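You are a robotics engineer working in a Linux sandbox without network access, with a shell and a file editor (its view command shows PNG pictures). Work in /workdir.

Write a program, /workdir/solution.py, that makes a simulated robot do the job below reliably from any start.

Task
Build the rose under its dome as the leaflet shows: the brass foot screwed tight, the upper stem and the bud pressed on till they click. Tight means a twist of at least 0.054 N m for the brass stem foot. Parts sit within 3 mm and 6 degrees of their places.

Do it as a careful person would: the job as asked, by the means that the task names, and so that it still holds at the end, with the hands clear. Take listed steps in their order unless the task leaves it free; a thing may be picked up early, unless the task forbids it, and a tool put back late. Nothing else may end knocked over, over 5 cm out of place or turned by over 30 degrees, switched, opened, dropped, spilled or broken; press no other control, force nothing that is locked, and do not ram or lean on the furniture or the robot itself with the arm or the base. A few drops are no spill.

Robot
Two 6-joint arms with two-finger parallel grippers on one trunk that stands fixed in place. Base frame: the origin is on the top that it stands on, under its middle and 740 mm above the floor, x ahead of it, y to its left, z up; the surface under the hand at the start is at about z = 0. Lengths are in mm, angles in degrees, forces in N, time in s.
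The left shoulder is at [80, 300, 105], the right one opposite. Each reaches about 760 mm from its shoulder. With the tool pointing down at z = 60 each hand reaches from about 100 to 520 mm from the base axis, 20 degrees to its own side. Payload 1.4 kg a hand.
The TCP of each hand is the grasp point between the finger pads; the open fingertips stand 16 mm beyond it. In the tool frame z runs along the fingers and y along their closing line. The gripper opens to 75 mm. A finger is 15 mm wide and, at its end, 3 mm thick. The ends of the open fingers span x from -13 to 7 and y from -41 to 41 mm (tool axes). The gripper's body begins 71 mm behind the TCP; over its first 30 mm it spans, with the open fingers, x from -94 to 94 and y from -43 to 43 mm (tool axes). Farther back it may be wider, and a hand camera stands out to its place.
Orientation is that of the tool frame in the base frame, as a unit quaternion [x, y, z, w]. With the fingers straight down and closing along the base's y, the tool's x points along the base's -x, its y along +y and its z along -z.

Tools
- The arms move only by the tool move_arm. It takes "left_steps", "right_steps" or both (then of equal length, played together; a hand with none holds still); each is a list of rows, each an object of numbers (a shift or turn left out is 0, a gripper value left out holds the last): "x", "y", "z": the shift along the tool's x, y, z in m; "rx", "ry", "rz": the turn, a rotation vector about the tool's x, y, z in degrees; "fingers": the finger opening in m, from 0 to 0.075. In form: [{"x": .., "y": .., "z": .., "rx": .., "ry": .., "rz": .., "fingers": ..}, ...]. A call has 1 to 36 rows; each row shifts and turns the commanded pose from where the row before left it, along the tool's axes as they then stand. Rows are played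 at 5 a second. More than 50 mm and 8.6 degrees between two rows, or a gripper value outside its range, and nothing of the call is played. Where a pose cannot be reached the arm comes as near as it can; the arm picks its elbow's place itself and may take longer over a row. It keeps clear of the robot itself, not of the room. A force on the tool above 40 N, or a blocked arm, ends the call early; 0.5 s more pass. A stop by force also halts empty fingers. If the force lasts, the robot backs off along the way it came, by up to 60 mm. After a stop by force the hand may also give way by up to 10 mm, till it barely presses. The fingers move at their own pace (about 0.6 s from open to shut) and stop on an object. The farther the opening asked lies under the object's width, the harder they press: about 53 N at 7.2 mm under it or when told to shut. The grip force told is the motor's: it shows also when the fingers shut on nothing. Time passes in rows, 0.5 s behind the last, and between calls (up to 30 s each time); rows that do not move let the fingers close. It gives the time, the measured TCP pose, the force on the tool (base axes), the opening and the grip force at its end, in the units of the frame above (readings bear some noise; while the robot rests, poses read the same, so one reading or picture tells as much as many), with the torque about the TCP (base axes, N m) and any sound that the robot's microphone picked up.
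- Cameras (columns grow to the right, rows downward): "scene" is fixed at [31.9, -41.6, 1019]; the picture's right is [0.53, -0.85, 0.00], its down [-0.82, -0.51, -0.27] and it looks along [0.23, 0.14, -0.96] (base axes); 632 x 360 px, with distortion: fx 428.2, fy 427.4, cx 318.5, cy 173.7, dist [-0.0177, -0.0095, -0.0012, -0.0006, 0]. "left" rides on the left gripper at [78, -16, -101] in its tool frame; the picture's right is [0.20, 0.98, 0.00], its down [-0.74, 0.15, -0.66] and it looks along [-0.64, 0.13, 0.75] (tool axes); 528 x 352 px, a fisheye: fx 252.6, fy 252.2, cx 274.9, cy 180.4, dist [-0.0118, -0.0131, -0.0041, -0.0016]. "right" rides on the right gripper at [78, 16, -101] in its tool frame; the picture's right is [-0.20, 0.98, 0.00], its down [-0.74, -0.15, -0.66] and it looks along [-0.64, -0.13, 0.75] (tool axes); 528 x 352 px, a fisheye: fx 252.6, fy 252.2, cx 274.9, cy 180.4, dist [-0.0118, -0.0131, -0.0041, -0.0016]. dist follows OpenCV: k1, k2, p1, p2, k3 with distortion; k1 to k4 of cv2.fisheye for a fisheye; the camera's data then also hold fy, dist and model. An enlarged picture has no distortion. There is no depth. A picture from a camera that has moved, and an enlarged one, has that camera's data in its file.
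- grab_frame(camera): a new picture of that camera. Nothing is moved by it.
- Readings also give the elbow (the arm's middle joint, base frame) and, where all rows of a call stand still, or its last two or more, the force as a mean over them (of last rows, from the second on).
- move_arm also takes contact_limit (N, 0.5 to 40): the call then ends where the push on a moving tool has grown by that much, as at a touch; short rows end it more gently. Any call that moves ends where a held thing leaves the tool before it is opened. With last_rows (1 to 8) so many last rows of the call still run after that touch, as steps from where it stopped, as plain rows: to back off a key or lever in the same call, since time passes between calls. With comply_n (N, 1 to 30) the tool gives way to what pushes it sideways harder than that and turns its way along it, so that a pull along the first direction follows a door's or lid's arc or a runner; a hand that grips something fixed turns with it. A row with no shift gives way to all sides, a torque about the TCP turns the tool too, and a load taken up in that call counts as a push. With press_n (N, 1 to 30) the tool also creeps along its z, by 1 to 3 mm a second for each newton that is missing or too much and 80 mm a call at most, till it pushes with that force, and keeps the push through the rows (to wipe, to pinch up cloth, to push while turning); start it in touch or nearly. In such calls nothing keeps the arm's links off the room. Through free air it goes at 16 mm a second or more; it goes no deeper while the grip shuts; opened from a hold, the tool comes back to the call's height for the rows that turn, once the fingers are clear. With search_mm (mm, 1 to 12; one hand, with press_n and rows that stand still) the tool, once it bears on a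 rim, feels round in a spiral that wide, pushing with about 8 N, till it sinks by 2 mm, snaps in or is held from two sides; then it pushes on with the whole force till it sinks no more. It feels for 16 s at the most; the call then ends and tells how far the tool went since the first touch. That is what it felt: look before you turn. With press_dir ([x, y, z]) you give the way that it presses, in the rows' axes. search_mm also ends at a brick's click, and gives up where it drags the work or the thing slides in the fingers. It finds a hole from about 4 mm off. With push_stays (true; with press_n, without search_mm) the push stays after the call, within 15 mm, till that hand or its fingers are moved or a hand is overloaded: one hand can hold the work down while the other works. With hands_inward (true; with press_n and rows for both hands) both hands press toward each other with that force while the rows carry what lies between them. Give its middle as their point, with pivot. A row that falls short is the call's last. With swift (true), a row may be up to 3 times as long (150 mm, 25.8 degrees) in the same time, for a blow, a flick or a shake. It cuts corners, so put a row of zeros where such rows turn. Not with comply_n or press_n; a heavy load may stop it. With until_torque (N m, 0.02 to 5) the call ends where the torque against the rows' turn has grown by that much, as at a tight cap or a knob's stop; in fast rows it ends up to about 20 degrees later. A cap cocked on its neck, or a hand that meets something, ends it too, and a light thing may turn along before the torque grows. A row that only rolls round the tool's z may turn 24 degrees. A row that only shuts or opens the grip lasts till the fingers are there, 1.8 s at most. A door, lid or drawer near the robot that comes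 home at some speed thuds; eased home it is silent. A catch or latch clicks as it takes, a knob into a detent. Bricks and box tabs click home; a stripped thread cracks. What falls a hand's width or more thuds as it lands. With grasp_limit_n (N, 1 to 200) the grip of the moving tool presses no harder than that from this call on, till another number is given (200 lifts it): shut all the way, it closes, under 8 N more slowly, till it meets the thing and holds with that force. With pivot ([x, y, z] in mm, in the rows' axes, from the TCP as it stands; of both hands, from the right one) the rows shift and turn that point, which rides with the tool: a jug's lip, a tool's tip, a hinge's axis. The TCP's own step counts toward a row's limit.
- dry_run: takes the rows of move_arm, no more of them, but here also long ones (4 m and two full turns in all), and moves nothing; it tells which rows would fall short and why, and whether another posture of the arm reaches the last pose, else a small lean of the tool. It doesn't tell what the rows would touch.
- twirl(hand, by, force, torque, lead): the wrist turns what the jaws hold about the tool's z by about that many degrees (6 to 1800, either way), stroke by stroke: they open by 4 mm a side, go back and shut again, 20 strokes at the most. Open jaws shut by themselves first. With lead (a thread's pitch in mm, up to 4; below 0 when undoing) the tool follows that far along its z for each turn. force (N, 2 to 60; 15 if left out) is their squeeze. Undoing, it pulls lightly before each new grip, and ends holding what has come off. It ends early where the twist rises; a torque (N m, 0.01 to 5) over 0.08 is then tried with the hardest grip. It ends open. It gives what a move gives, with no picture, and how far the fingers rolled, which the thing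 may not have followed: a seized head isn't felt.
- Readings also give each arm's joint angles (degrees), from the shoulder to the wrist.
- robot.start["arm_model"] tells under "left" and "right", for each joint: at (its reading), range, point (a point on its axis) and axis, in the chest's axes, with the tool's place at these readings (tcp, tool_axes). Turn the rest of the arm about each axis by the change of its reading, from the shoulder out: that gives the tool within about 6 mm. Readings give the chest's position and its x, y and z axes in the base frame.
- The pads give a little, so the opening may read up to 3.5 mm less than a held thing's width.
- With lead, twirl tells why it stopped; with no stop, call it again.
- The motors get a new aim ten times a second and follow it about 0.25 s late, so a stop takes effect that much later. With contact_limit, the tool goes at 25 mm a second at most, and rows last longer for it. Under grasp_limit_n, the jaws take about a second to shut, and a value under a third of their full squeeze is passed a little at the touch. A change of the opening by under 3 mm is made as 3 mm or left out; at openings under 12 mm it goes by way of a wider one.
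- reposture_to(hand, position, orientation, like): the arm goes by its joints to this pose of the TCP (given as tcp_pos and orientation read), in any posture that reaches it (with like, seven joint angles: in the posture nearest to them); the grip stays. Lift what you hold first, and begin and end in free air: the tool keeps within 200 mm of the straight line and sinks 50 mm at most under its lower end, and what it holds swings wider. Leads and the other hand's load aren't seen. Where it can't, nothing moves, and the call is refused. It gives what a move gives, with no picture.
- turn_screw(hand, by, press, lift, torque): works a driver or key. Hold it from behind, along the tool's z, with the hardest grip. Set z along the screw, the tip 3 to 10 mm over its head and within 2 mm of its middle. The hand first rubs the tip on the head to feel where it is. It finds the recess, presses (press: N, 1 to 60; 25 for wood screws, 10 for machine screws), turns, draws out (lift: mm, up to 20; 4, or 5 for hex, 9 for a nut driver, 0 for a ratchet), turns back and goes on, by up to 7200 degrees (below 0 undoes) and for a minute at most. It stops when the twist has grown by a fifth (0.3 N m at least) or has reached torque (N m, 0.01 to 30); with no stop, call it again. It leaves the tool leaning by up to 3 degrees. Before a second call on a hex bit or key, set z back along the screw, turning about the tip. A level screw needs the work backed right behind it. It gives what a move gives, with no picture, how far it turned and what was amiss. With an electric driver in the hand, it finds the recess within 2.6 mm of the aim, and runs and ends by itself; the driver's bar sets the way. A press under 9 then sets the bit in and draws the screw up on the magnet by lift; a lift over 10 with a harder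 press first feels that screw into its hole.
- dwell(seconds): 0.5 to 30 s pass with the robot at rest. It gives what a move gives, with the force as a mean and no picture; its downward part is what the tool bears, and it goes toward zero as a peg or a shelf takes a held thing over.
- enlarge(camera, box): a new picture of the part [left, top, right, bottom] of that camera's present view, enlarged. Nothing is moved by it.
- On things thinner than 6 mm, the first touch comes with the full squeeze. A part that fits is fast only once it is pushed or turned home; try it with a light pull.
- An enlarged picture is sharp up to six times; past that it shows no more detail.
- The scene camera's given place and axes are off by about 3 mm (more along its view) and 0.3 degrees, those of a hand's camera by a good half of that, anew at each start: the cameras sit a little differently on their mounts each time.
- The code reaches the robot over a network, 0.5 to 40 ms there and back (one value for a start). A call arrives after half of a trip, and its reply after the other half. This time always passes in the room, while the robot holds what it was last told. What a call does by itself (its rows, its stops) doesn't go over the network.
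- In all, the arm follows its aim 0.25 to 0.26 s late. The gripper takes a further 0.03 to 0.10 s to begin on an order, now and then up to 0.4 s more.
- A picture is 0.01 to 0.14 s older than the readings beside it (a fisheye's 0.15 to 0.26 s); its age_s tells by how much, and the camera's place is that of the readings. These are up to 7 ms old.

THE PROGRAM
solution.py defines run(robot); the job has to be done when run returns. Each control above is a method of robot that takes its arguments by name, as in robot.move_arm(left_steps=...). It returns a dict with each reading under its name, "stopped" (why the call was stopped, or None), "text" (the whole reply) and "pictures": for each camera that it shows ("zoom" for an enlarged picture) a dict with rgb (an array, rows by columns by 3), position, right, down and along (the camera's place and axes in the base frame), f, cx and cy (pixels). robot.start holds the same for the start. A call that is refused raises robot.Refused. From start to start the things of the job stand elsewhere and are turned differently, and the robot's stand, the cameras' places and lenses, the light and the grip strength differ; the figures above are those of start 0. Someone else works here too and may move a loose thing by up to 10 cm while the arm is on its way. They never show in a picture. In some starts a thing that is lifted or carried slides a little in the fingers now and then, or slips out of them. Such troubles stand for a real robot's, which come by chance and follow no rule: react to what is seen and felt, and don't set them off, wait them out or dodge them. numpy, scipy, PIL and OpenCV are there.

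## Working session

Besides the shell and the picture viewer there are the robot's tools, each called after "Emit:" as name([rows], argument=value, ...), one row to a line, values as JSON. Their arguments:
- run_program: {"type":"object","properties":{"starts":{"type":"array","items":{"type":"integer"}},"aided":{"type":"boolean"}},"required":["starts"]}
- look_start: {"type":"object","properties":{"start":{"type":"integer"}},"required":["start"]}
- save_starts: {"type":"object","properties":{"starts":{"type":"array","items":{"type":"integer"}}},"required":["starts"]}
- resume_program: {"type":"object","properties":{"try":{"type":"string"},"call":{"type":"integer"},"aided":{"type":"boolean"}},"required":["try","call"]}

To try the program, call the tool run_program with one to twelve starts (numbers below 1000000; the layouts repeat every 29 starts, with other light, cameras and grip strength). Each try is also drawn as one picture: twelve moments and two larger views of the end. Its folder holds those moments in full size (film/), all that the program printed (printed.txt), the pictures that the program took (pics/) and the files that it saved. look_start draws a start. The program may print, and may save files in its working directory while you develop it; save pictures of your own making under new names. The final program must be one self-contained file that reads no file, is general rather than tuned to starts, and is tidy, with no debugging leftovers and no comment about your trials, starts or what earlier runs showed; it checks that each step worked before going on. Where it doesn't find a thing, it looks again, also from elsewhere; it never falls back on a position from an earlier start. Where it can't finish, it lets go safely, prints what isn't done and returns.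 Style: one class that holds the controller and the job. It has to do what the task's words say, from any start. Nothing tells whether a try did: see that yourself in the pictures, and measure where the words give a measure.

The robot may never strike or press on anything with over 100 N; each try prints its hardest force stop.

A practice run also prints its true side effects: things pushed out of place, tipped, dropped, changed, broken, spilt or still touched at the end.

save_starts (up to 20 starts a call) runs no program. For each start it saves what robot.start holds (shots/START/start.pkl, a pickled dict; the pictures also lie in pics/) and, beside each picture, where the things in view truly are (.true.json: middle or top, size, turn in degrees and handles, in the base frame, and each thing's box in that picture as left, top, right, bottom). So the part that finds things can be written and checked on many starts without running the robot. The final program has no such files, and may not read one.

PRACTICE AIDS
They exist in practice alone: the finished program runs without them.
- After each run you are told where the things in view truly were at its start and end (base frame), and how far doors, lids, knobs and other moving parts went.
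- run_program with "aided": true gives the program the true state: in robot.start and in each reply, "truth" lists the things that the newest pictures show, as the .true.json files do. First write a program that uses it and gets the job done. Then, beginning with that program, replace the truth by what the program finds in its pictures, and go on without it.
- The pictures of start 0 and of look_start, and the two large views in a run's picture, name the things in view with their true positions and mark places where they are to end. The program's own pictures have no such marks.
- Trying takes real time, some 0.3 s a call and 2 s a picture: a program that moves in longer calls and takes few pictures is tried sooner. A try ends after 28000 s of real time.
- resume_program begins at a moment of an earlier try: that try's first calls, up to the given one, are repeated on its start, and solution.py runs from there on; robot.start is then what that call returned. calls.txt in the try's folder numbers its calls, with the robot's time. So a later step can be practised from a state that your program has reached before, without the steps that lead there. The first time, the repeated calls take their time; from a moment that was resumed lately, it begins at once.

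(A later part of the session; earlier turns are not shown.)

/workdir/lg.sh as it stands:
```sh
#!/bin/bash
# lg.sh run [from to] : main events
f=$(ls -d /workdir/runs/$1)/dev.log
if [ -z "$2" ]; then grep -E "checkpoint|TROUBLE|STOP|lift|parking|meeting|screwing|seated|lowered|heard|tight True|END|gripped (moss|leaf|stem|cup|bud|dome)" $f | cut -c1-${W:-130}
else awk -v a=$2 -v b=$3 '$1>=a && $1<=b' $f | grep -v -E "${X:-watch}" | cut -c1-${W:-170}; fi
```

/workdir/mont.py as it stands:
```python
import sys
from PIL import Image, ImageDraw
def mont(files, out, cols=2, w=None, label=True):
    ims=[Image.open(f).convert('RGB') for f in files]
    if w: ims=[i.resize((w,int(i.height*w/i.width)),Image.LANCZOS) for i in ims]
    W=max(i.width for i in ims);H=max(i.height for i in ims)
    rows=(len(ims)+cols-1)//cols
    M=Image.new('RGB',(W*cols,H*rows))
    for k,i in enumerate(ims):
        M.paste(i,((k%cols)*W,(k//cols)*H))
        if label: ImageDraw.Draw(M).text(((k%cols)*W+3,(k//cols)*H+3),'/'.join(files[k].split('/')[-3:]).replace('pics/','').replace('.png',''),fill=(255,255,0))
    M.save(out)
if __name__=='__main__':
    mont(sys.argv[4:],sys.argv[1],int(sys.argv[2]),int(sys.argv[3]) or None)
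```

View /workdir/runs/043_start29/film.png

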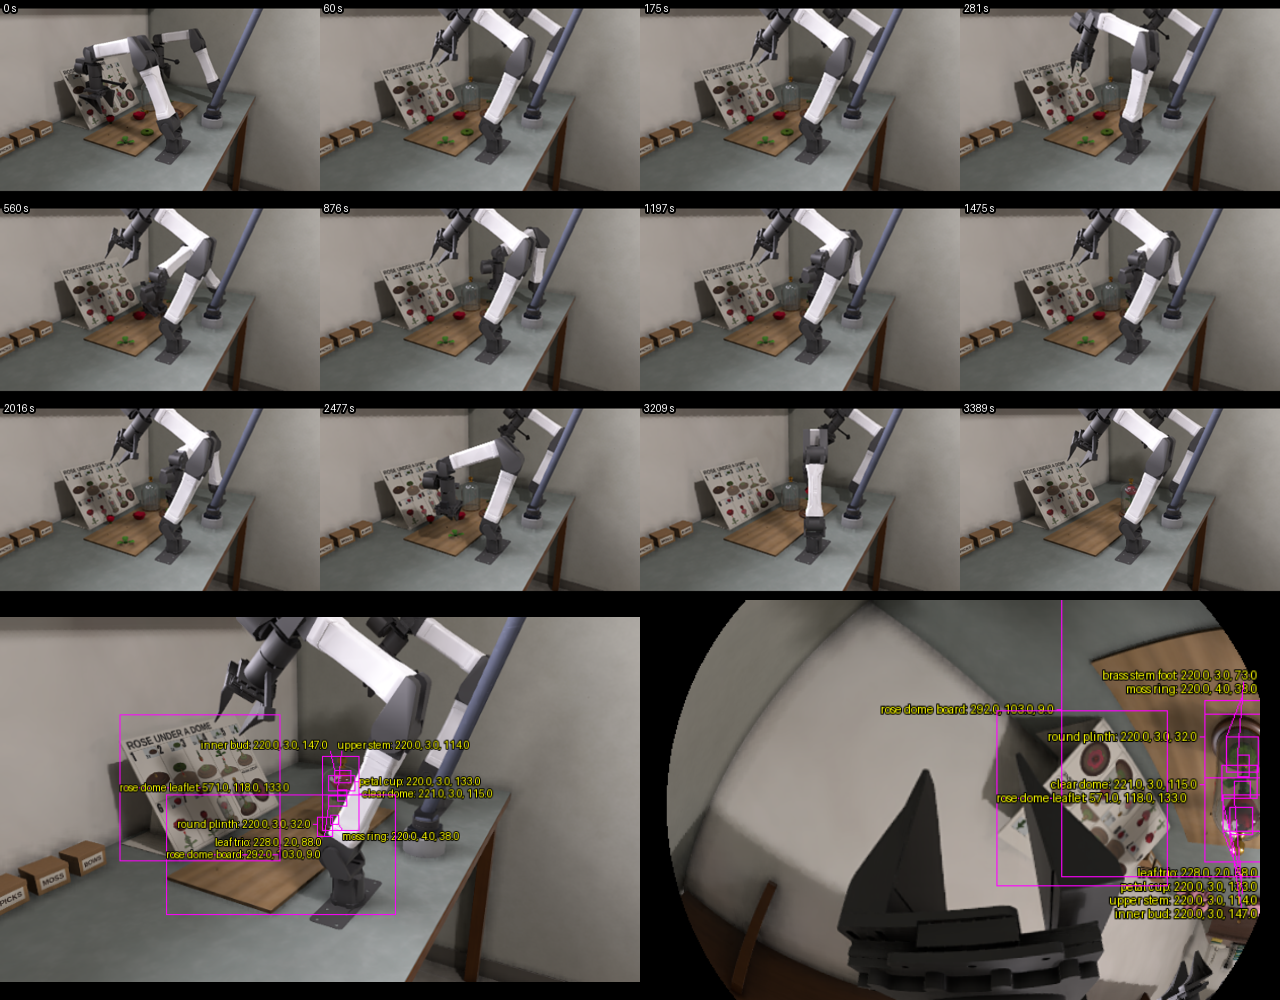

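```bash
cd /workdir; for s in 33 36 41; do echo == $s; ./lg.sh 043_start$s | grep -v "torque grew" | grep -v -E "checkpoint|gripped|lift (moss|cup|dome)"; grep "STOP.*torque" runs/043_start$s/dev.log | awk '{printf "%s ", $8}'; echo; grep stroke runs/043_start$s/dev.log | awk '{printf "%s/%s ", $6,$9}'; echo; done; W=110 X="watch|base|measure|TEXT|STOP" ./lg.sh 043_start29 410 480
```

```text
== 33
203   467 lowered moss -0.05
209   475 seated moss [-0.49  0.34 -1.25] 1.23
217   493 lift foot right tilt -255 score 23.73 direct True
234   525 meeting foot [224.07  -7.8   59.36] tilt 0.00 apart 20.08 n 470 [16.35]
264   590 parking foot [250. 104.   9.] 97.02
287   636 lift foot right tilt 0 score 21.66 direct True
336   742 lowered foot 4.71
342   750 seated foot [0.4  0.28 4.18] 0.52
342   750 screwing right 0 350.00 520.00
952  1955 stroke 24 height -0.32 tight True 0.09
962  1973 lift leaf left tilt 12 score 18.83 direct True
1008  2069 lowered leaf 3.26
1014  2077 seated leaf [-0.74  1.21  1.19] 0.42
1021  2092 lift stem left tilt -85 score 28.84 direct True
1041  2133 meeting stem [322.23 178.92  60.14] tilt 0.00 apart 10.14 n 326 [13.49]
1080  2222 parking stem [250.  82.   9.] 94.51
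1102  2268 lift stem right tilt 12 score 29.50 direct True
1138  2337 lowered stem -0.20
1202  2465 lowered cup 0.52
1208  2473 seated cup [ 0.54  0.14 -0.6 ] 0.98
1214  2484 lift bud left tilt 24 score 29.27 direct True
1250  2555 lowered bud 1.50
1343  2737 lowered dome 1.17
1349  2745 seated dome [0.26 3.73 1.29] 1.04
1363  2772 seated dome [-0.85  2.54  1.49] 0.20
1365  2782 END ['moss', 'foot', 'leaf', 'stem', 'cup', 'bud', 'dome']
5 5 5 5 5 8 5 5 6 8 4 6 5 5 5 5 6 5 7 5 4 5 
3.27/0.07 2.66/0.06 2.53/0.06 2.28/0.06 2.03/0.06 1.88/0.06 1.99/0.06 1.70/0.06 1.56/0.06 1.51/0.06 1.16/0.06 1.14/0.06 1.12/0.06 0.69/0.06 0.61/0.06 0.68/0.06 0.48/0.06 0.28/0.06 -0.03/0.09 -0.28/0.09 -0.43/0.09 -0.56/0.09 -0.49/0.09 -0.50/0.09 -0.32/0.09 
== 36
232   532 lowered moss -0.94
238   541 seated moss [-0.31  1.22 -2.87] 1.63
247   562 lift foot right tilt -85 score 29.87 direct True
268   606 meeting foot [411.42 -48.52  69.14] tilt 0.00 apart 23.43 n 475 [12.16]
305   689 parking foot [252. 126.   9.] 95.11
326   732 lift foot left tilt 0 score 18.93 direct True
338   759 STOP left stopped in row 8 (left hand): the held thing left the tool; the commanded pose is now the measured one [ 39.92
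339   759 TROUBLE the brass foot has slipped out of the fingers
355   790 lift foot left tilt 0 score 18.93 direct True
371   826 STOP left stopped in row 7 (left hand): the held thing left the tool; the commanded pose is now the measured one [ 40.61
372   827 TROUBLE the brass foot has slipped out of the fingers
383   839 lift foot left tilt 0 score 18.93 direct True
396   864 STOP left stopped in row 7 (left hand): the held thing left the tool; the commanded pose is now the measured one [ 41.19
397   865 TROUBLE the brass foot has slipped out of the fingers
408   879 lift foot left tilt 0 score 18.93 direct True
444   952 lowered foot 2.36
450   960 seated foot [-0.03 -0.4   3.98] 0.99
450   960 screwing right 0 350.00 520.00
611  1350 stroke 11 height -0.19 tight True 0.14
622  1370 lift leaf left tilt 48 score -7.37 direct False
685  1503 lowered leaf 4.44
691  1511 seated leaf [-0.48  0.95  0.46] 0.04
699  1526 lift stem left tilt -75 score 9.28 direct True
722  1575 meeting stem [258.97 165.27  55.  ] tilt 12.00 apart 7.16 n 237 [13.04]
765  1674 parking stem [252.  82.   9.] 94.43
787  1718 lift stem right tilt 12 score 24.42 direct True
819  1774 lowered stem 0.34
880  1893 lowered cup -0.11
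886  1901 seated cup [ 0.17 -0.03 -0.3 ] 2.41
892  1912 lift bud left tilt 24 score 29.45 direct True
940  2010 lowered bud 1.46
1050  2229 lowered dome -0.11
1056  2238 seated dome [0.32 2.   1.14] 0.39
1060  2251 END ['moss', 'foot', 'leaf', 'stem', 'cup', 'bud', 'dome']
7 10 
3.84/0.07 3.60/0.08 3.03/0.08 2.38/0.09 2.18/0.06 1.69/0.06 0.79/0.09 0.56/0.10 -0.13/-0.02 -0.34/0.09 -0.51/0.14 -0.19/0.14 
== 41
215   492 lowered moss -1.20
221   500 seated moss [ 0.17  0.58 -1.28] 0.86
228   517 lift foot left tilt -235 score 9.72 direct True
247   558 meeting foot [272.78  36.19  89.56] tilt 0.00 apart 23.56 n 232 [14.11]
286   644 parking foot [ 265.99 -185.12    9.  ] 93.76
309   690 lift foot right tilt 0 score 20.25 direct True
348   762 lowered foot 4.46
354   771 seated foot [-0.38  0.4   3.47] 0.54
354   771 screwing right 0 350.00 520.00
932  1909 stroke 23 height -0.06 tight True 0.07
942  1927 lift leaf left tilt 12 score 16.24 direct True
1008  2069 lowered leaf 4.83
1014  2078 seated leaf [-0.76  0.54  0.65] 1.41
1021  2092 lift stem right tilt 80 score 26.63 direct False
1044  2137 parking stem [ 257.36 -201.7    15.75] 96.62
1064  2180 lift stem right tilt -85 score 4.51 direct True
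1082  2216 meeting stem [239.9  -21.67 101.5 ] tilt 0.00 apart 10.45 n 410 [11.69]
1121  2308 parking stem [270.02 122.85   9.  ] 91.76
1146  2358 lift stem right tilt 18 score 29.43 direct True
1187  2442 lowered stem 1.11
1264  2594 lowered cup 5.77
1264  2594 TROUBLE the petal cup does not go down to its seat
1309  2686 lowered cup 5.57
1309  2686 TROUBLE the petal cup does not go down to its seat
1351  2771 lowered cup 5.26
1351  2771 TROUBLE the petal cup does not go down to its seat
1351  2771 parking cup [292.02 122.56   9.  ] 89.51
1433  2935 lowered cup 0.65
1439  2944 seated cup [ 0.58  0.75 -0.92] 0.96
1445  2954 lift bud left tilt -175 score 29.76 direct True
1465  2999 meeting bud [310.04 -33.48 272.36] tilt 24.00 apart 23.93 n 0 [-109.]
1465  2999 TROUBLE the hands have no place to meet
1465  2999 meeting bud [421.28  29.93  57.03] tilt 24.00 apart 18.48 n 0 [-86.01]
1465  2999 TROUBLE the hands have no place to meet
1465  2999 meeting bud [242.25 -46.31 286.71] tilt 24.00 apart 18.48 n 1 [4.77]
1497  3081 parking bud [ 265.99 -185.12    9.  ] 91.29
1515  3117 lift bud right tilt 18 score 12.76 direct True
1548  3175 lowered bud 1.78
1638  3346 lowered dome -1.02
1644  3355 seated dome [-0.56  1.86  0.39] 0.57
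1647  3369 END ['moss', 'foot', 'leaf', 'stem', 'cup', 'bud', 'dome']
4 5 6 6 5 4 5 5 5 5 5 5 4 6 5 5 6 6 7 5 
3.14/0.07 2.89/0.06 2.72/0.06 2.69/0.06 2.37/0.06 2.26/0.06 2.19/0.06 2.34/0.06 2.11/0.06 1.98/0.06 1.92/0.06 1.81/0.06 1.72/0.06 1.59/0.06 1.39/0.06 1.44/0.06 1.20/0.06 1.10/0.06 0.82/0.06 0.15/0.06 0.69/0.06 0.06/0.07 -0.89/0.07 -0.06/0.07 
417   971 stroke 0 height 3.37 tight False 0.07
421   980 gripped foot right 17.60 miss [-0.03  0.13 -0.06]
424   984   nip 534.69 0.01 0.07 17.20
425   986   nip 531.69 0.06 0.07 16.80
426   989   nip 528.69 0.05 0.07 16.80
427   991   nip 525.69 0.05 0.07 16.80
428   994   nip 522.69 0.02 0.07 16.80
429   996   nip 519.69 0.01 0.07 16.80
430   998   nip 516.69 0.05 0.07 16.80
431  1000   nip 513.69 0.02 0.07 16.80
432  1003   nip 510.69 0.06 0.07 16.80
433  1005   nip 507.69 0.02 0.07 16.80
434  1008   nip 504.69 0.02 0.07 16.80
435  1010   nip 501.69 0.04 0.07 16.80
436  1012   nip 498.69 0.07 0.07 16.80
437  1014   nip 495.69 0.05 0.07 16.80
438  1017   nip 492.69 0.05 0.07 16.80
443  1020 stroke 1 height 2.93 tight False 0.07
448  1032 gripped foot right 17.20 miss [ 0.57 -0.31  0.28]
451  1036   nip 534.37 0.01 0.07 16.80
452  1038   nip 531.37 0.05 0.07 16.80
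453  1041   nip 528.37 0.03 0.07 16.80
454  1043   nip 525.37 0.03 0.07 16.80
455  1046   nip 522.37 0.04 0.07 16.80
456  1048   nip 519.37 0.06 0.07 16.80
457  1050   nip 516.37 0.06 0.07 16.80
458  1052   nip 513.37 0.06 0.07 16.80
459  1055   nip 510.37 0.04 0.07 16.80
460  1057   nip 507.37 -0.01 0.07 16.80
461  1060   nip 504.37 0.05 0.07 16.80
462  1062   nip 501.37 0.07 0.07 16.80
463  1064   nip 498.37 0.06 0.07 16.80
464  1066   nip 495.37 0.05 0.07 16.80
465  1069   nip 492.37 0.06 0.07 16.80
470  1072 stroke 2 height 2.87 tight False 0.07
475  1084 gripped foot right 17.20 miss [-0.53 -0.19 -0.56]
478  1088   nip 533.60 0.01 0.07 16.80
479  1091   nip 530.60 0.08 0.07 16.80
480  1093   nip 527.60 0.06 0.07 16.80
```

```bash
cd /workdir; W=200 ./lg.sh 043_start36 305 425; cd runs/043_start36; python /workdir/mont.py /workdir/tmp/m1.png 4 380 $(ls v03[2-9]* v04[01]* | head -16)
```

```text
305   689 parking foot [252. 126.   9.] 95.11
314   705 load foot left q 0.70 like 0.88 shown 0.60 [251.99 125.52  34.51] tilt 1.84 shift [-0.94 -0.27  0.48] turn 1.85
317   713   down 0 [ 0.02 -0.39  1.8 ] ft [-0.2, 1.1, 0.1]
318   716   down 0 [ 0.41 -1.35  0.13] ft [-0.4, -0.1, 1.5]
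319   718   down 0 [ 0.31 -0.06 -1.61] ft [0.9, -0.7, 2.2]
320   721   down 0 [-0.06 -0.09 -1.8 ] ft [-0.6, 0.9, 2.6]
321   723   down 1 [ 0.07 -0.36 -1.91] ft [-2.0, 1.0, 3.4]
326   732 measure foot left q 0.63 like 0.90 shown 1.00 [252.98 126.15   8.5 ] tilt 0.62 shift [ 0.16  0.48 -0.5 ] turn 0.62
326   732 lift foot left tilt 0 score 18.93 direct True
331   744 measure foot left q 0.65 like 0.86 shown 1.00 [253.97 125.72   8.61] tilt 0.45 shift [ 0.98 -0.43  0.11] turn 0.97
333   747 measure foot left q 0.61 like 0.89 shown 1.00 [254.39 125.23   7.6 ] tilt 0.21 shift [ 0.42 -0.49 -1.02] turn 0.53
337   756 gripped foot left 17.30 miss [-0.52 -0.1  -0.62]
338   759 STOP left stopped in row 8 (left hand): the held thing left the tool; the commanded pose is now the measured one [ 39.92   7.71 112.2   58.59  86.27   7.13] aim [ 39.85   5.95 108.27  63.29 
339   759 TROUBLE the brass foot has slipped out of the fingers
342   762 blob [258. 124.] 0.28
347   769 inspect foot left q 0.77 like 0.82 shown 1.00 [253.48 124.79   9.8 ] tilt 0.62 shift [ -4.52   0.79 -11.2 ] turn 0.62
347   769 inspect foot left q 0.77 like 0.82 shown 1.00 [253.48 124.79   9.8 ] tilt 0.62 shift [ -4.52   0.79 -11.2 ] turn 0.62
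347   769 blob [ 300. -156.] 0.18
355   790 inspect foot right q 0.16 like 0.07 shown 1.00 [ 291.97 -197.4    15.85] tilt 119.40 shift [ -8.03 -41.4   -5.15] turn 119.40
355   790 inspect foot right q 0.16 like 0.07 shown 1.00 [ 291.97 -197.4    15.85] tilt 119.40 shift [ -8.03 -41.4   -5.15] turn 119.40
355   790 lift foot left tilt 0 score 18.93 direct True
365   813 measure foot left q 0.67 like 0.85 shown 1.00 [253.6  124.42   8.86] tilt 0.53 shift [ 0.29 -0.62 -0.93] turn 0.53
367   817 measure foot left q 0.60 like 0.87 shown 1.00 [254.01 124.     7.7 ] tilt 0.20 shift [ 0.41 -0.42 -1.16] turn 0.52
370   824 gripped foot left 16.90 miss [ 0.06 -0.59  0.29]
371   826 STOP left stopped in row 7 (left hand): the held thing left the tool; the commanded pose is now the measured one [ 40.61   7.69 112.71  57.65  86.18   5.12] aim [ 40.45   5.76 108.17  63.15 
372   827 TROUBLE the brass foot has slipped out of the fingers
375   829 blob [256. 124.] 0.27
383   839 inspect foot left q 0.73 like 0.83 shown 1.00 [253.22 125.05   8.69] tilt 0.40 shift [ -2.78   1.05 -12.31] turn 0.40
383   839 inspect foot left q 0.73 like 0.83 shown 1.00 [253.22 125.05   8.69] tilt 0.40 shift [ -2.78   1.05 -12.31] turn 0.40
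383   839 lift foot left tilt 0 score 18.93 direct True
389   849 measure foot left q 0.65 like 0.85 shown 1.00 [253.09 125.1    8.97] tilt 0.57 shift [0.06 0.01 0.27] turn 0.57
391   852 measure foot left q 0.61 like 0.88 shown 1.00 [253.26 124.54   9.34] tilt 0.82 shift [ 0.17 -0.56  0.37] turn 0.26
395   862 gripped foot left 17.30 miss [-0.11  0.01  0.33]
396   864 STOP left stopped in row 7 (left hand): the held thing left the tool; the commanded pose is now the measured one [ 41.19   7.46 112.67  58.1   86.33   1.49] aim [ 41.07   5.48 108.13  63.66 
397   865 TROUBLE the brass foot has slipped out of the fingers
400   867 blob [258. 122.] 0.27
408   879 inspect foot left q 0.66 like 0.78 shown 1.00 [252.81 126.01   8.72] tilt 0.42 shift [ -5.19   4.01 -12.28] turn 0.42
408   879 inspect foot left q 0.66 like 0.78 shown 1.00 [252.81 126.01   8.72] tilt 0.42 shift [ -5.19   4.01 -12.28] turn 0.42
408   879 lift foot left tilt 0 score 18.93 direct True
416   898 measure foot left q 0.65 like 0.85 shown 1.00 [254.25 125.61   8.67] tilt 0.56 shift [ 1.24 -0.42 -0.05] turn 0.56
418   901 measure foot left q 0.60 like 0.88 shown 1.00 [254.8  124.7    7.42] tilt 0.26 shift [ 0.55 -0.91 -1.25] turn 0.63
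421   908 gripped foot left 17.60 miss [-0.19  0.16 -0.57]
423   912 load foot left q 0.69 like 0.87 shown 0.54 [255.87 124.36  49.23] tilt 0.40 shift [ 0.04  0.13 -0.42] turn 0.25
```

View /workdir/tmp/m1.png

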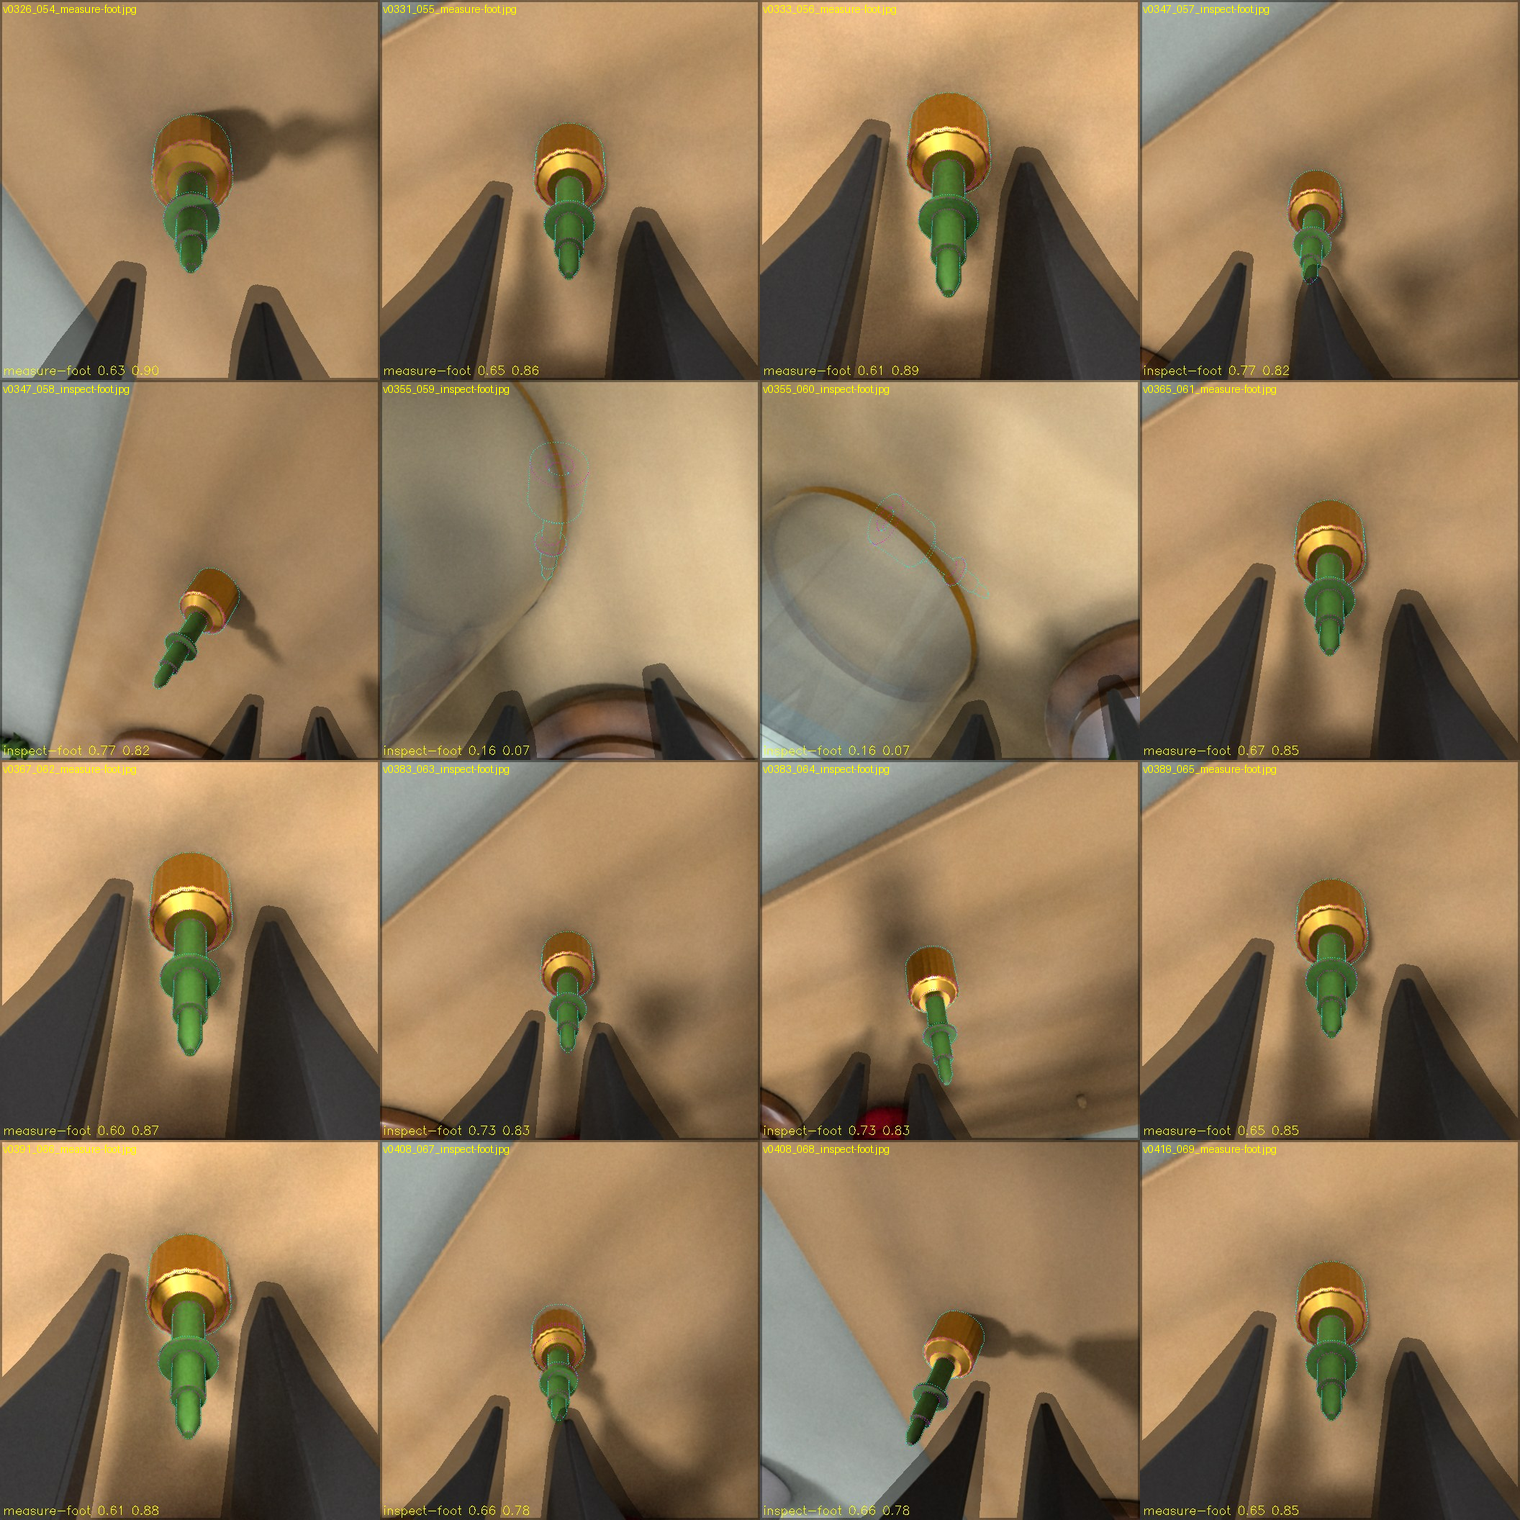

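```bash
cd /workdir; W=150 X="watch|base" ./lg.sh 043_start41 1205 1265; W=150 X="watch|base" ./lg.sh 043_start41 1395 1440; cd runs/043_start41; python /workdir/mont.py /workdir/tmp/m1.png 4 400 $(ls v12[3-5]*load* | tail -2) $(ls v12[3-5]*base* | tail -2) $(ls v14[0-2]*load* | tail -2) $(ls v14[0-2]*base* | tail -2)
```

```text
1209  2483 measure cup left q 0.55 like 0.92 shown 1.00 [370.91 100.65   8.23] tilt 0.74 shift [-0.91 -0.94 -0.39] turn 0.74
1211  2486 measure cup left q 0.45 like 0.92 shown 1.00 [373.04 101.27   7.09] tilt 1.20 shift [ 2.13  0.61 -1.14] turn 1.08
1218  2503 gripped cup left 58.00 miss [-0.09  0.43  0.3 ]
1220  2507 load cup left q 0.58 like 0.86 shown 1.00 [379.27  99.39  46.7 ] tilt 1.11 shift [ 4.15 -1.78 -4.91] turn 0.94
1227  2518 load cup left q 0.54 like 0.84 shown 1.00 [305.59 -35.24 152.96] tilt 0.52 shift [ 0.36 -0.29 -0.88] turn 0.78
1228  2518 offset cup [ 1.53 -1.83 33.84] 0.52
1233  2528 load cup left q 0.59 like 0.82 shown 1.00 [303.93 -33.4  139.25] tilt 0.42 shift [ 0.17 -0.02 -0.34] turn 0.52
1234  2528 offset cup [-0.13 -0.57 20.04] 0.42
1238  2536 load cup left q 0.59 like 0.83 shown 1.00 [304.54 -33.16 140.28] tilt 0.65 shift [ 0.51 -0.41 -0.34] turn 0.65
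1239  2536 offset cup [ 0.61 -0.32 21.16] 0.65
1248  2556 load cup left q 0.59 like 0.83 shown 1.00 [304.06 -32.17 139.87] tilt 0.41 shift [ 0.24 -0.1  -0.2 ] turn 0.16
1249  2556 offset cup [-0.16  0.51 20.8 ] 0.41
1250  2559   down 0 [ 0.24  0.04 19.33] ft [2.5, -4.6, 2.7]
1251  2562   down 0 [ 0.34 -0.09 15.46] ft [-0.5, 0.0, 0.8]
1252  2564   down 0 [ 0.38  0.37 13.41] ft [-0.9, -0.9, 1.4]
1253  2567   down 0 [0.8  0.12 9.64] ft [-1.6, 0.5, -0.7]
1254  2569   down 0 [0.7  0.04 8.36] ft [1.0, -3.3, 0.5]
1255  2572   down 0 [-0.6   0.67  6.76] ft [-1.0, 0.7, 1.6]
1256  2574   down 0 [-0.84  1.19  6.43] ft [-0.7, 0.7, 2.9]
1257  2577   down 1 [-0.72  1.31  6.34] ft [-1.3, -0.3, 4.3]
1258  2579   down 2 [-0.9   1.32  6.16] ft [-4.1, 4.6, 2.8]
1259  2582   down 3 [-1.05  0.89  5.95] ft [-0.8, 0.6, 6.8]
1260  2584   down 4 [-1.2   1.14  6.08] ft [-2.1, 1.6, 5.3]
1261  2587   down 5 [-0.97  1.35  5.82] ft [-2.3, 2.8, 6.1]
1262  2589   down 6 [-0.55  1.71  5.82] ft [-1.5, 0.6, 6.0]
1263  2592   down 7 [-0.64  1.7   5.85] ft [-2.2, 1.8, 5.5]
1264  2594   down 8 [-0.42  1.77  5.77] ft [-2.5, 2.6, 4.5]
1264  2594 lowered cup 5.77
1264  2594 TROUBLE the petal cup does not go down to its seat
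1396  2866 gripped cup right 57.40 miss [-0.33  0.69 -0.  ]
1398  2870 load cup right q 0.65 like 0.90 shown 1.00 [289.49 126.86  49.98] tilt 0.73 shift [0.04 0.9  0.44] turn 0.43
1405  2881 load cup right q 0.63 like 0.91 shown 1.00 [303.57 -33.05 151.58] tilt 0.20 shift [ 0.03  0.04 -0.03] turn 0.06
1406  2881 offset cup [-2.26  0.24 32.78] 0.20
1413  2896 load cup right q 0.62 like 0.90 shown 1.00 [305.57 -33.61 139.62] tilt 0.48 shift [-0.02 -0.04  0.02] turn 0.07
1414  2896 offset cup [ 0.72  0.05 20.86] 0.48
1418  2904 load cup right q 0.61 like 0.90 shown 1.00 [304.67 -33.7  139.68] tilt 0.42 shift [ 0.    0.01 -0.01] turn 0.02
1419  2904 offset cup [-1.13 -0.38 20.95] 0.42
1422  2909 load cup right q 0.64 like 0.90 shown 1.00 [305.48 -33.79 139.95] tilt 0.50 shift [-0.02 -0.04  0.03] turn 0.04
1423  2909 offset cup [ 0.29 -0.16 21.35] 0.50
1424  2912   down 0 [-0.6   0.32 20.61] ft [-0.3, 0.1, 1.7]
1425  2915   down 0 [ 0.79  0.06 17.98] ft [-1.2, -1.3, -0.3]
1426  2917   down 0 [ 0.96 -0.5  15.56] ft [0.8, 1.1, 2.4]
1427  2920   down 0 [ 0.77 -0.52 10.91] ft [1.3, 1.4, 1.9]
1428  2922   down 0 [ 0.5  -0.26  9.12] ft [1.8, 3.0, 2.5]
1429  2925   down 0 [ 0.77 -0.09  7.66] ft [-0.1, 0.1, 1.4]
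1430  2927   down 0 [1.11 0.2  5.77] ft [0.5, 0.4, 2.2]
1431  2930   down 0 [0.54 0.23 5.47] ft [2.9, 1.6, 7.7]
1432  2932   down 1 [0.99 1.21 2.42] ft [0.9, 0.0, 2.5]
1433  2935   down 0 [1.07 1.27 0.65] ft [4.2, 2.7, 2.8]
1433  2935 lowered cup 0.65
1439  2944 measure cup right q 0.73 like 0.86 shown 1.00 [306.51 -33.15 117.69] tilt 0.74 shift [ 0.59  0.76 -1.54] turn 0.96
1439  2944 seated cup [ 0.58  0.75 -0.92] 0.96
1439  2944 checkpoint bud 1439
```

View /workdir/tmp/m1.png

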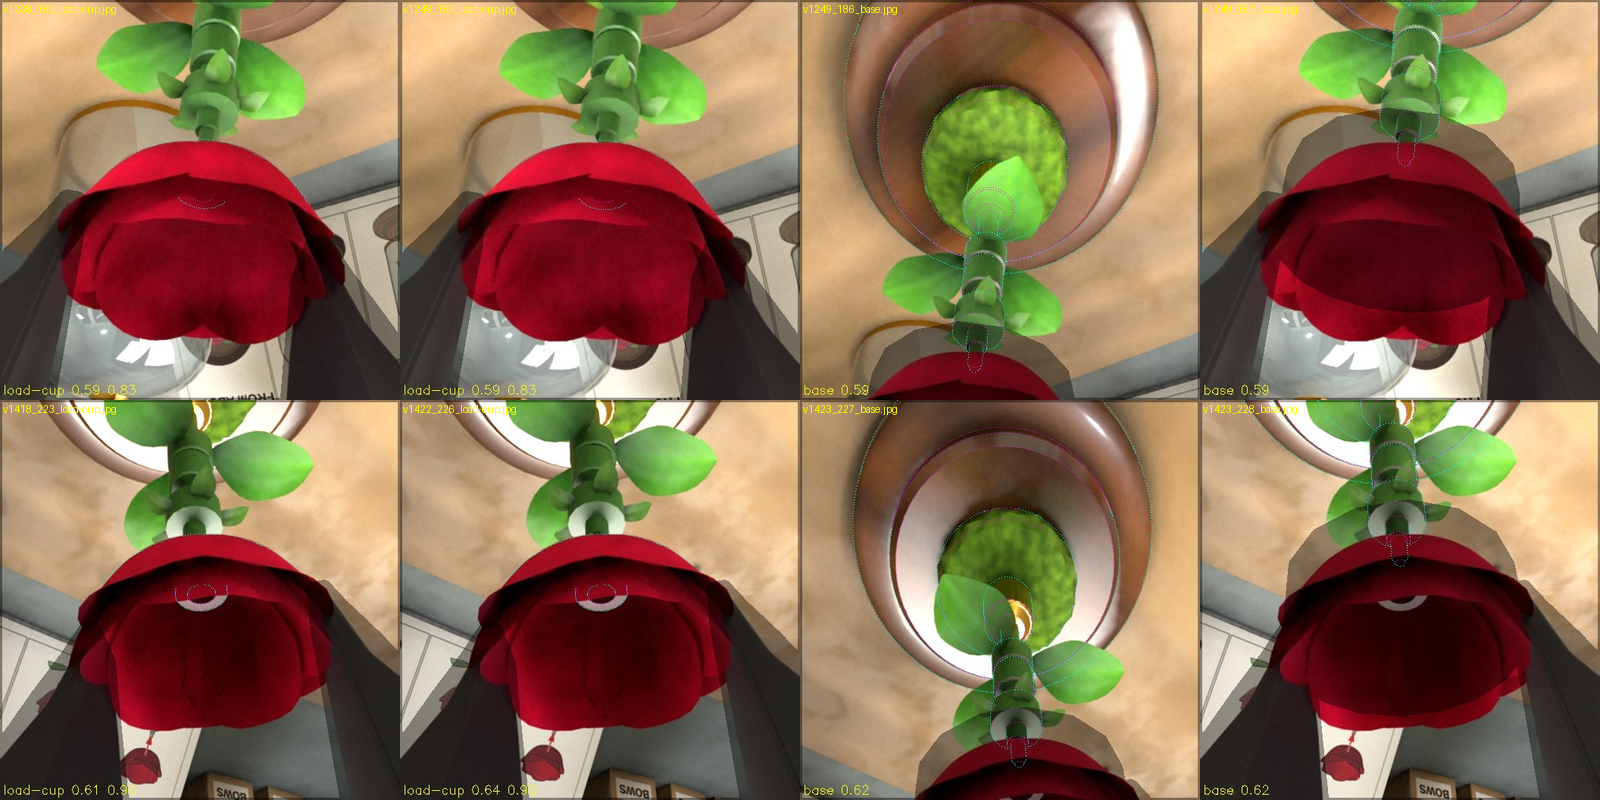

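```bash
cd /workdir; cat > ins.py <<'EOF'
import sys,glob,re
part=sys.argv[1]
for d in sys.argv[2:]:
  for f in sorted(glob.glob('/workdir/runs/%s*/dev.log'%d)):
    cur=[]
    for l in open(f):
        w=l.split()
        if len(w)<3: continue
        if w[2]=='offset': cur=[]
        if w[2]=='down':
            v=[float(x) for x in re.findall(r'-?\d+\.?\d*',l.split('[')[1].split(']')[0])]; cur.append(v)
        if w[2]=='lowered' and w[3]==part:
            print(f.split('/')[3],' '.join('%.1f,%.1f,%.1f|'%tuple(v) for v in cur if v[2]<float(__import__('os').environ.get('H',9))))
EOF
python ins.py cup 040 043; echo; H=14 python ins.py leaf 040 043; echo; python ins.py stem 040 043; echo;  python ins.py bud 040 043; echo; H=10 python ins.py foot 040 043; echo; H=15 python ins.py moss 040 043; echo; H=11 python ins.py dome 040 043
```

```text
040_start38 -0.2,-0.3,8.6| -0.5,0.1,6.9| 1.0,0.2,4.9| 0.1,0.4,2.4| -0.1,0.3,2.0| 0.0,0.2,0.1|
043_start29 -1.6,2.0,8.6| -1.0,1.6,7.1| -0.6,1.4,7.2| -0.0,0.6,6.7| -0.2,0.0,6.6| 0.7,-0.9,6.4| -0.3,-2.0,6.7| 1.6,-1.2,6.4| 1.6,-1.1,6.5| 1.3,-1.2,6.3| 1.3,-0.3,4.6| 0.1,0.2,0.8| 0.2,-0.0,0.8|
043_start33 -0.1,0.7,5.8| 0.8,-0.9,5.0| -0.3,0.5,5.3| -0.6,1.3,0.5|
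043_start36 -0.3,-0.2,8.9| -0.4,0.5,5.6| 0.1,0.5,4.8| 0.8,0.7,3.2| 0.8,1.2,1.2| 1.4,1.1,-0.1|
043_start41 0.7,0.0,8.4| -0.6,0.7,6.8| -0.8,1.2,6.4| -0.7,1.3,6.3| -0.9,1.3,6.2| -1.1,0.9,6.0| -1.2,1.1,6.1| -1.0,1.4,5.8| -0.6,1.7,5.8| -0.6,1.7,5.8| -0.4,1.8,5.8|
043_start41 -1.2,2.1,8.4| 0.4,1.7,6.0| 0.0,0.8,6.2| 0.1,0.7,5.9| 0.3,0.7,5.9| 0.6,0.9,5.9| 0.1,1.2,5.6| 0.1,1.2,5.6| -0.1,1.1,5.5| -0.4,0.9,5.6| 0.1,1.2,5.6|
043_start41 1.3,1.1,8.1| 0.0,1.2,6.6| 0.1,0.2,6.1| 0.3,0.5,5.9| -0.2,0.2,5.7| 1.0,1.2,5.7| 0.3,0.8,5.3| 0.1,0.4,5.6| 0.4,0.3,5.8| 0.1,0.7,5.4| 0.4,0.8,5.3|
043_start41 0.8,-0.1,7.7| 1.1,0.2,5.8| 0.5,0.2,5.5| 1.0,1.2,2.4| 1.1,1.3,0.7|

040_start38 -0.0,0.3,12.3| -0.4,-0.2,9.7| 0.3,0.3,6.5| -0.2,0.1,3.4|
043_start29 0.3,-0.8,13.3| 0.4,-0.8,12.9| 0.8,-0.6,12.3| 0.0,-0.2,10.1| 0.1,-0.0,9.9| 0.1,0.0,9.7| -0.4,0.5,3.0|
043_start33 1.0,-0.2,11.2| 0.3,-0.9,10.4| 0.7,-0.5,10.4| -0.4,0.3,6.9| -0.3,-0.0,3.3|
043_start36 -0.2,0.6,12.9| -0.0,0.9,9.8| -0.8,0.4,7.0| 0.3,0.6,4.4|
043_start41 -0.6,-0.2,13.8| 0.8,0.1,12.0| 0.4,-0.2,12.0| -0.4,-0.4,11.4| -0.9,-0.4,9.1| 0.5,0.3,9.0| -0.1,-1.1,4.8|

040_start38 -0.3,-0.2,7.9| -0.6,-0.1,5.4| -0.0,-0.1,1.1|
043_start29 -0.5,-0.1,5.9| -0.3,1.0,1.4|
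043_start33 -0.6,-0.5,8.2| -0.7,-0.3,5.2| 0.7,0.0,2.8| 0.6,0.2,2.8| 0.6,0.2,-0.2|
043_start36 0.6,-0.3,7.8| 0.3,0.2,3.5| 0.3,1.0,0.3|
043_start41 -0.4,-0.8,6.3| 0.3,1.1,4.5| 0.1,0.3,2.5| 0.8,0.2,1.1|

040_start38 0.4,0.3,8.5| 0.4,-0.2,6.3| 0.5,0.1,3.6| 0.1,0.1,2.1| -0.2,-0.1,2.0| -0.4,0.5,0.3|
043_start29 -0.8,2.1,4.8| -0.9,1.6,4.3| -1.0,1.2,2.1| -0.2,1.5,1.9|
043_start33 0.3,0.5,4.7| -0.4,0.8,2.0| -0.0,1.1,1.5|
043_start36 0.5,-0.0,6.8| -0.2,0.8,4.9| -0.1,-0.4,2.1| -0.2,-0.3,1.5|
043_start41 -0.3,-0.3,8.8| -0.1,0.5,5.9| -0.6,-0.9,3.9| -0.8,-0.4,1.8|

040_start38 -0.5,0.2,9.9| -0.8,0.5,7.6| 2.3,0.4,4.1|
043_start29 0.4,0.1,9.2| 0.4,0.0,7.2| -0.5,0.3,5.4| 0.5,-0.0,3.4|
043_start33 1.2,0.9,9.4| -0.6,0.7,8.2| 0.4,-0.6,5.5| 1.0,0.1,4.7|
043_start36 -0.2,0.2,8.6| 0.2,-0.6,7.4| -0.4,-0.7,6.4| -0.2,0.2,5.8| -0.1,0.5,5.4| -0.7,-0.4,2.4|
043_start41 -0.7,0.5,8.1| -0.6,0.5,4.9| -0.6,0.8,4.5|

040_start38 -0.7,0.6,12.9| -0.3,-0.5,9.5| 0.5,-1.2,7.9| -0.3,-0.0,5.8| 0.2,-0.4,4.3| -0.2,-0.2,1.4| 0.7,-0.0,-1.2|
043_start29 -0.4,0.4,13.4| 0.2,-0.2,11.7| -0.1,-0.7,9.6| 0.2,0.5,7.4| 0.3,0.2,4.2| 0.2,0.1,1.1| -0.3,0.0,-0.4|
043_start33 -0.4,0.6,13.4| 0.3,0.2,8.5| 0.7,0.3,7.9| -0.5,-0.0,3.1| 0.3,-0.1,1.0| 0.1,-0.1,-0.1|
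043_start36 -0.4,0.2,14.2| -0.1,0.3,11.3| -0.0,-0.7,8.7| -1.0,-0.2,4.6| 0.9,0.0,3.3| -0.3,-0.0,-0.9|
043_start41 0.0,-0.1,13.6| 0.3,-0.3,10.1| -0.8,-0.2,7.2| 0.3,-0.3,4.1| -0.3,-0.2,2.2| 0.3,0.5,-1.2|

040_start38 -0.3,0.7,10.1| -0.6,0.3,7.6| -0.1,0.2,4.2| -1.6,-0.1,0.2|
043_start29 0.8,-0.5,9.2| 0.0,-0.5,7.2| -0.2,0.6,3.8| 1.3,0.3,2.0| 2.7,-0.3,1.8| 1.8,1.1,2.3| 0.9,1.3,2.1|
043_start33 -0.5,0.3,10.4| 0.7,-0.9,7.6| -0.4,-0.4,4.9| 0.7,0.0,1.2|
043_start36 -0.4,0.4,10.9| 0.1,0.5,9.9| 0.3,0.0,8.7| 1.6,-1.1,7.2| -1.2,-0.7,4.4| 0.5,1.0,2.9| -0.3,-0.2,-0.1|
043_start41 -0.2,-0.3,11.0| -1.8,-2.0,5.5| 1.6,1.2,4.6| -1.4,-3.6,1.4| -1.4,-1.7,-1.0|
```

```bash
cd /workdir; cat lab.py | head -60; W=200 ./lg.sh 043_start29 222 244;  W=200 ./lg.sh 043_start29 398 410
```

```text
# offline helpers: the program's source plus loaders for saved views
import sys,os,json,glob,builtins
sys.path.insert(0,'/workdir'); import build
_src=build.source().replace("open('dev.log','w')","open('/workdir/tmp/dev.log','w')"); exec(compile(_src,'solution','exec'))
from PIL import Image
def rundir(n,s=None): return sorted(glob.glob('/workdir/runs/%03d_start%s'%(n,'*' if s is None else s)))[0]
def views(d,kind=None,calls=None):
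    out=[]; pics=[(f,json.load(open(f))) for f in sorted(glob.glob(d+'/pics/*.json')) if 'true' not in f and not os.path.basename(f).startswith('000')]
    for f in sorted(glob.glob(d+'/view*.pk')):
        v=pickle.load(open(f,'rb'))
        while pics:
            pf,c=pics.pop(0)
            if abs(c['f']-v['f'])<1e-6 and abs(c['cx']-v['centre'][0])<1e-6: break
        if kind and (v['dist'] is None)!=(kind=='zoom') or calls is not None and v['call'] not in calls: continue
        c['rgb']=np.array(Image.open(pf.replace('.json','.png')).convert('RGB')); w=RoseBuilder.picture_view(c,v['pose']); vars(w).update(v); w.rgb=c['rgb']; w.file=pf
        mask_fingers(w,w.tool,w.opening); out.append(w)
    return out
def overlay(view,items=(),sc=1,gain=True):
    im=view.image**2 if not hasattr(view,'rgb') else view.rgb.astype(float); im=np.clip(im*(min(3,150/np.percentile(im,70)) if gain else 1),0,255).astype(np.uint8); im=cv2.resize(im,None,fx=sc,fy=sc,interpolation=cv2.INTER_CUBIC)
    for shape,T in items:
        _,uv,_,rim=outline(view,shape,T,3/sc**.5)
        for (u,v),r in zip((uv+.5)*sc-.5,rim):
            if abs(u)<1e4 and abs(v)<1e4: cv2.circle(im,(int(round(u)),int(round(v))),0,(0,255,255) if r else (255,0,255),-1)
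    return im
def tile(ims,cols,w,out='/workdir/tmp/m1.png',labels=None):
    ims=[cv2.resize(i,(w,int(w*i.shape[0]/i.shape[1])),interpolation=cv2.INTER_AREA) for i in ims]; ims=[np.dstack([i]*3) if i.ndim==2 else i for i in ims]; H=max(i.shape[0] for i in ims); M=np.zeros((H*-(-len(ims)//cols),w*cols,3),np.uint8)
    for k,i in enumerate(ims):
        i=i.astype(np.uint8).copy()
        if labels: cv2.putText(i,str(labels[k]),(3,14),0,.5,(255,255,0),1)
        M[k//cols*H:k//cols*H+i.shape[0],k%cols*w:(k%cols+1)*w]=i
    Image.fromarray(M).save(out)
def tagged(n,name):
    d=rundir(n); tags=pickle.load(open(d+'/tags.pk','rb')); return [v for v in views(d,'zoom') if tags.get(v.call)==name]
def triangulate(vs,px):
    A=np.zeros((3,3));b=np.zeros(3)
    for v,p in zip(vs,px):
        if p is None: continue
        d=v.pose[:3,:3]@unit(np.r_[(np.array(p)-v.centre)/v.f,1]); P=np.eye(3)-np.outer(d,d); A+=P; b+=P@v.pose[:3,3]
    return np.linalg.solve(A,b)
def rectify(v,T,R,h0,h1,sc=10,top=None,step=5):
    e=apply(inverse(T),v.pose[:3,3]); side=unit(np.cross([0,0,1],e))
    r,h=np.meshgrid(np.arange(-R,R,1/sc),np.arange(h1,h0,-1/sc))
    P=r[...,None]*side+h[...,None]*UP if top is None else np.dstack([r,h,0*r+top])
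    im=sample(overlay(v),project(v,P@T[:3,:3].T+T[:3,3])).copy(); g=im.copy()
    for x in range(-int(R)//step*step,int(R)+1,step): cv2.line(g,(int((x+R)*sc),0),(int((x+R)*sc),9999),(255,255,255),1); cv2.putText(im,str(x),(int((x+R)*sc),30),0,.4,(255,255,0),1)
    for y in range(int(h0)//step*step,int(h1)+1,step): cv2.line(g,(0,int((h1-y)*sc)),(9999,int((h1-y)*sc)),(255,255,255),1); cv2.putText(im,str(y),(0,int((h1-y)*sc)),0,.4,(255,255,0),1)
    return cv2.addWeighted(im,.75,g,.25,0)
def joint(vs,Ts,mk,par,free,widths=(4,3,2,1.5,1,1,.8),spread=None):
    """per-view poses (prior: the given ones) + shape parameters"""
    par=dict(par); Ts=list(Ts); P=[T.copy() for T in Ts]; n=len(vs); p0=dict(par)
    for w in widths:
        sh=solid(mk(par)); H=np.zeros((6*n+len(free),)*2); g=np.zeros(len(H)); qs=[]
        for i,v in enumerate(vs):
            T=Ts[i]; mid=apply(T,[0,0,sh.middle]); pts,px,ac,rim=outline(v,sh,T,2); s=visible(v,px); pts,px,ac=pts[s],px[s],ac[s]
            sl=np.stack([((project(v,pts+.01*e)-px)*ac).sum(1)/.01 for e in np.eye(3)],1); J=np.zeros((len(px),len(H))); J[:,6*i:6*i+6]=np.c_[sl,np.radians(np.cross(pts-mid,sl))]
            loc=apply(inverse(T),pts); rh=np.c_[np.hypot(loc[:,0],loc[:,1]),loc[:,2]]; pr=sh.profile; d=np.diff(pr,axis=0)
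            t=np.clip(((rh[:,None]-pr[:-1])*d).sum(-1)/((d*d).sum(-1)+1e-9),0,1); k=norm(pr[:-1]+t[...,None]*d-rh[:,None]).argmin(1); t=t[np.arange(len(k)),k][:,None]
            for j,f in enumerate(free):
                dp=(np.array(mk({**par,f:par[f]+.01}),float)-pr)/.01; m=dp[k]*(1-t)+dp[k+1]*t
                J[:,6*n+j]=((np.c_[unit(loc[:,:2])*m[:,:1],m[:,1]]@T[:3,:3].T)*sl).sum(1)
222   530 lift foot right tilt -125 score 17.80 direct True
232   552 measure foot right q 0.66 like 0.87 shown 1.00 [332.87  50.06  19.38] tilt 99.35 shift [ 0.62 -1.98 -1.36] turn 1.56
234   555 measure foot right q 0.72 like 0.90 shown 1.00 [333.26  50.2   20.29] tilt 99.40 shift [0.39 0.14 0.91] turn 0.13
239   566 gripped foot right 18.40 miss [ 0.42  0.61 -0.29]
241   570 load foot right q 0.80 like 0.88 shown 0.75 [333.82  50.37  62.11] tilt 99.19 shift [-0.41  0.91 -1.07] turn 0.28
241   570 meeting foot [ 233.84 -155.98   60.61] tilt 0.00 apart 23.58 n 272 [2.38]
241   570 TROUBLE no free way for the right arm
241   570 meeting foot [280.45 -51.35 136.79] tilt 0.00 apart 24.76 n 220 [8.61]
241   570 TROUBLE no free way for the right arm
241   570 meeting foot [419.82 -76.53 174.47] tilt 0.00 apart 23.08 n 244 [9.7]
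241   570 TROUBLE no free way for the right arm
241   570 parking foot [223.15 129.24  21.1 ] 95.76
402   938 base 0.58 0.92 [-0.54 -1.13 -0.36]
403   938 measure foot right q 0.64 like 0.79 shown 1.00 [213.63   4.54  48.75] tilt 0.28 shift [0.34 0.12 0.36] turn 0.52
403   938 seated foot [0.34 0.12 4.16] 0.52
403   938 screwing right 0 390.00 540.00
404   940 TROUBLE no free way for the right arm
404   940 screwing right 0 390.00 540.00
```

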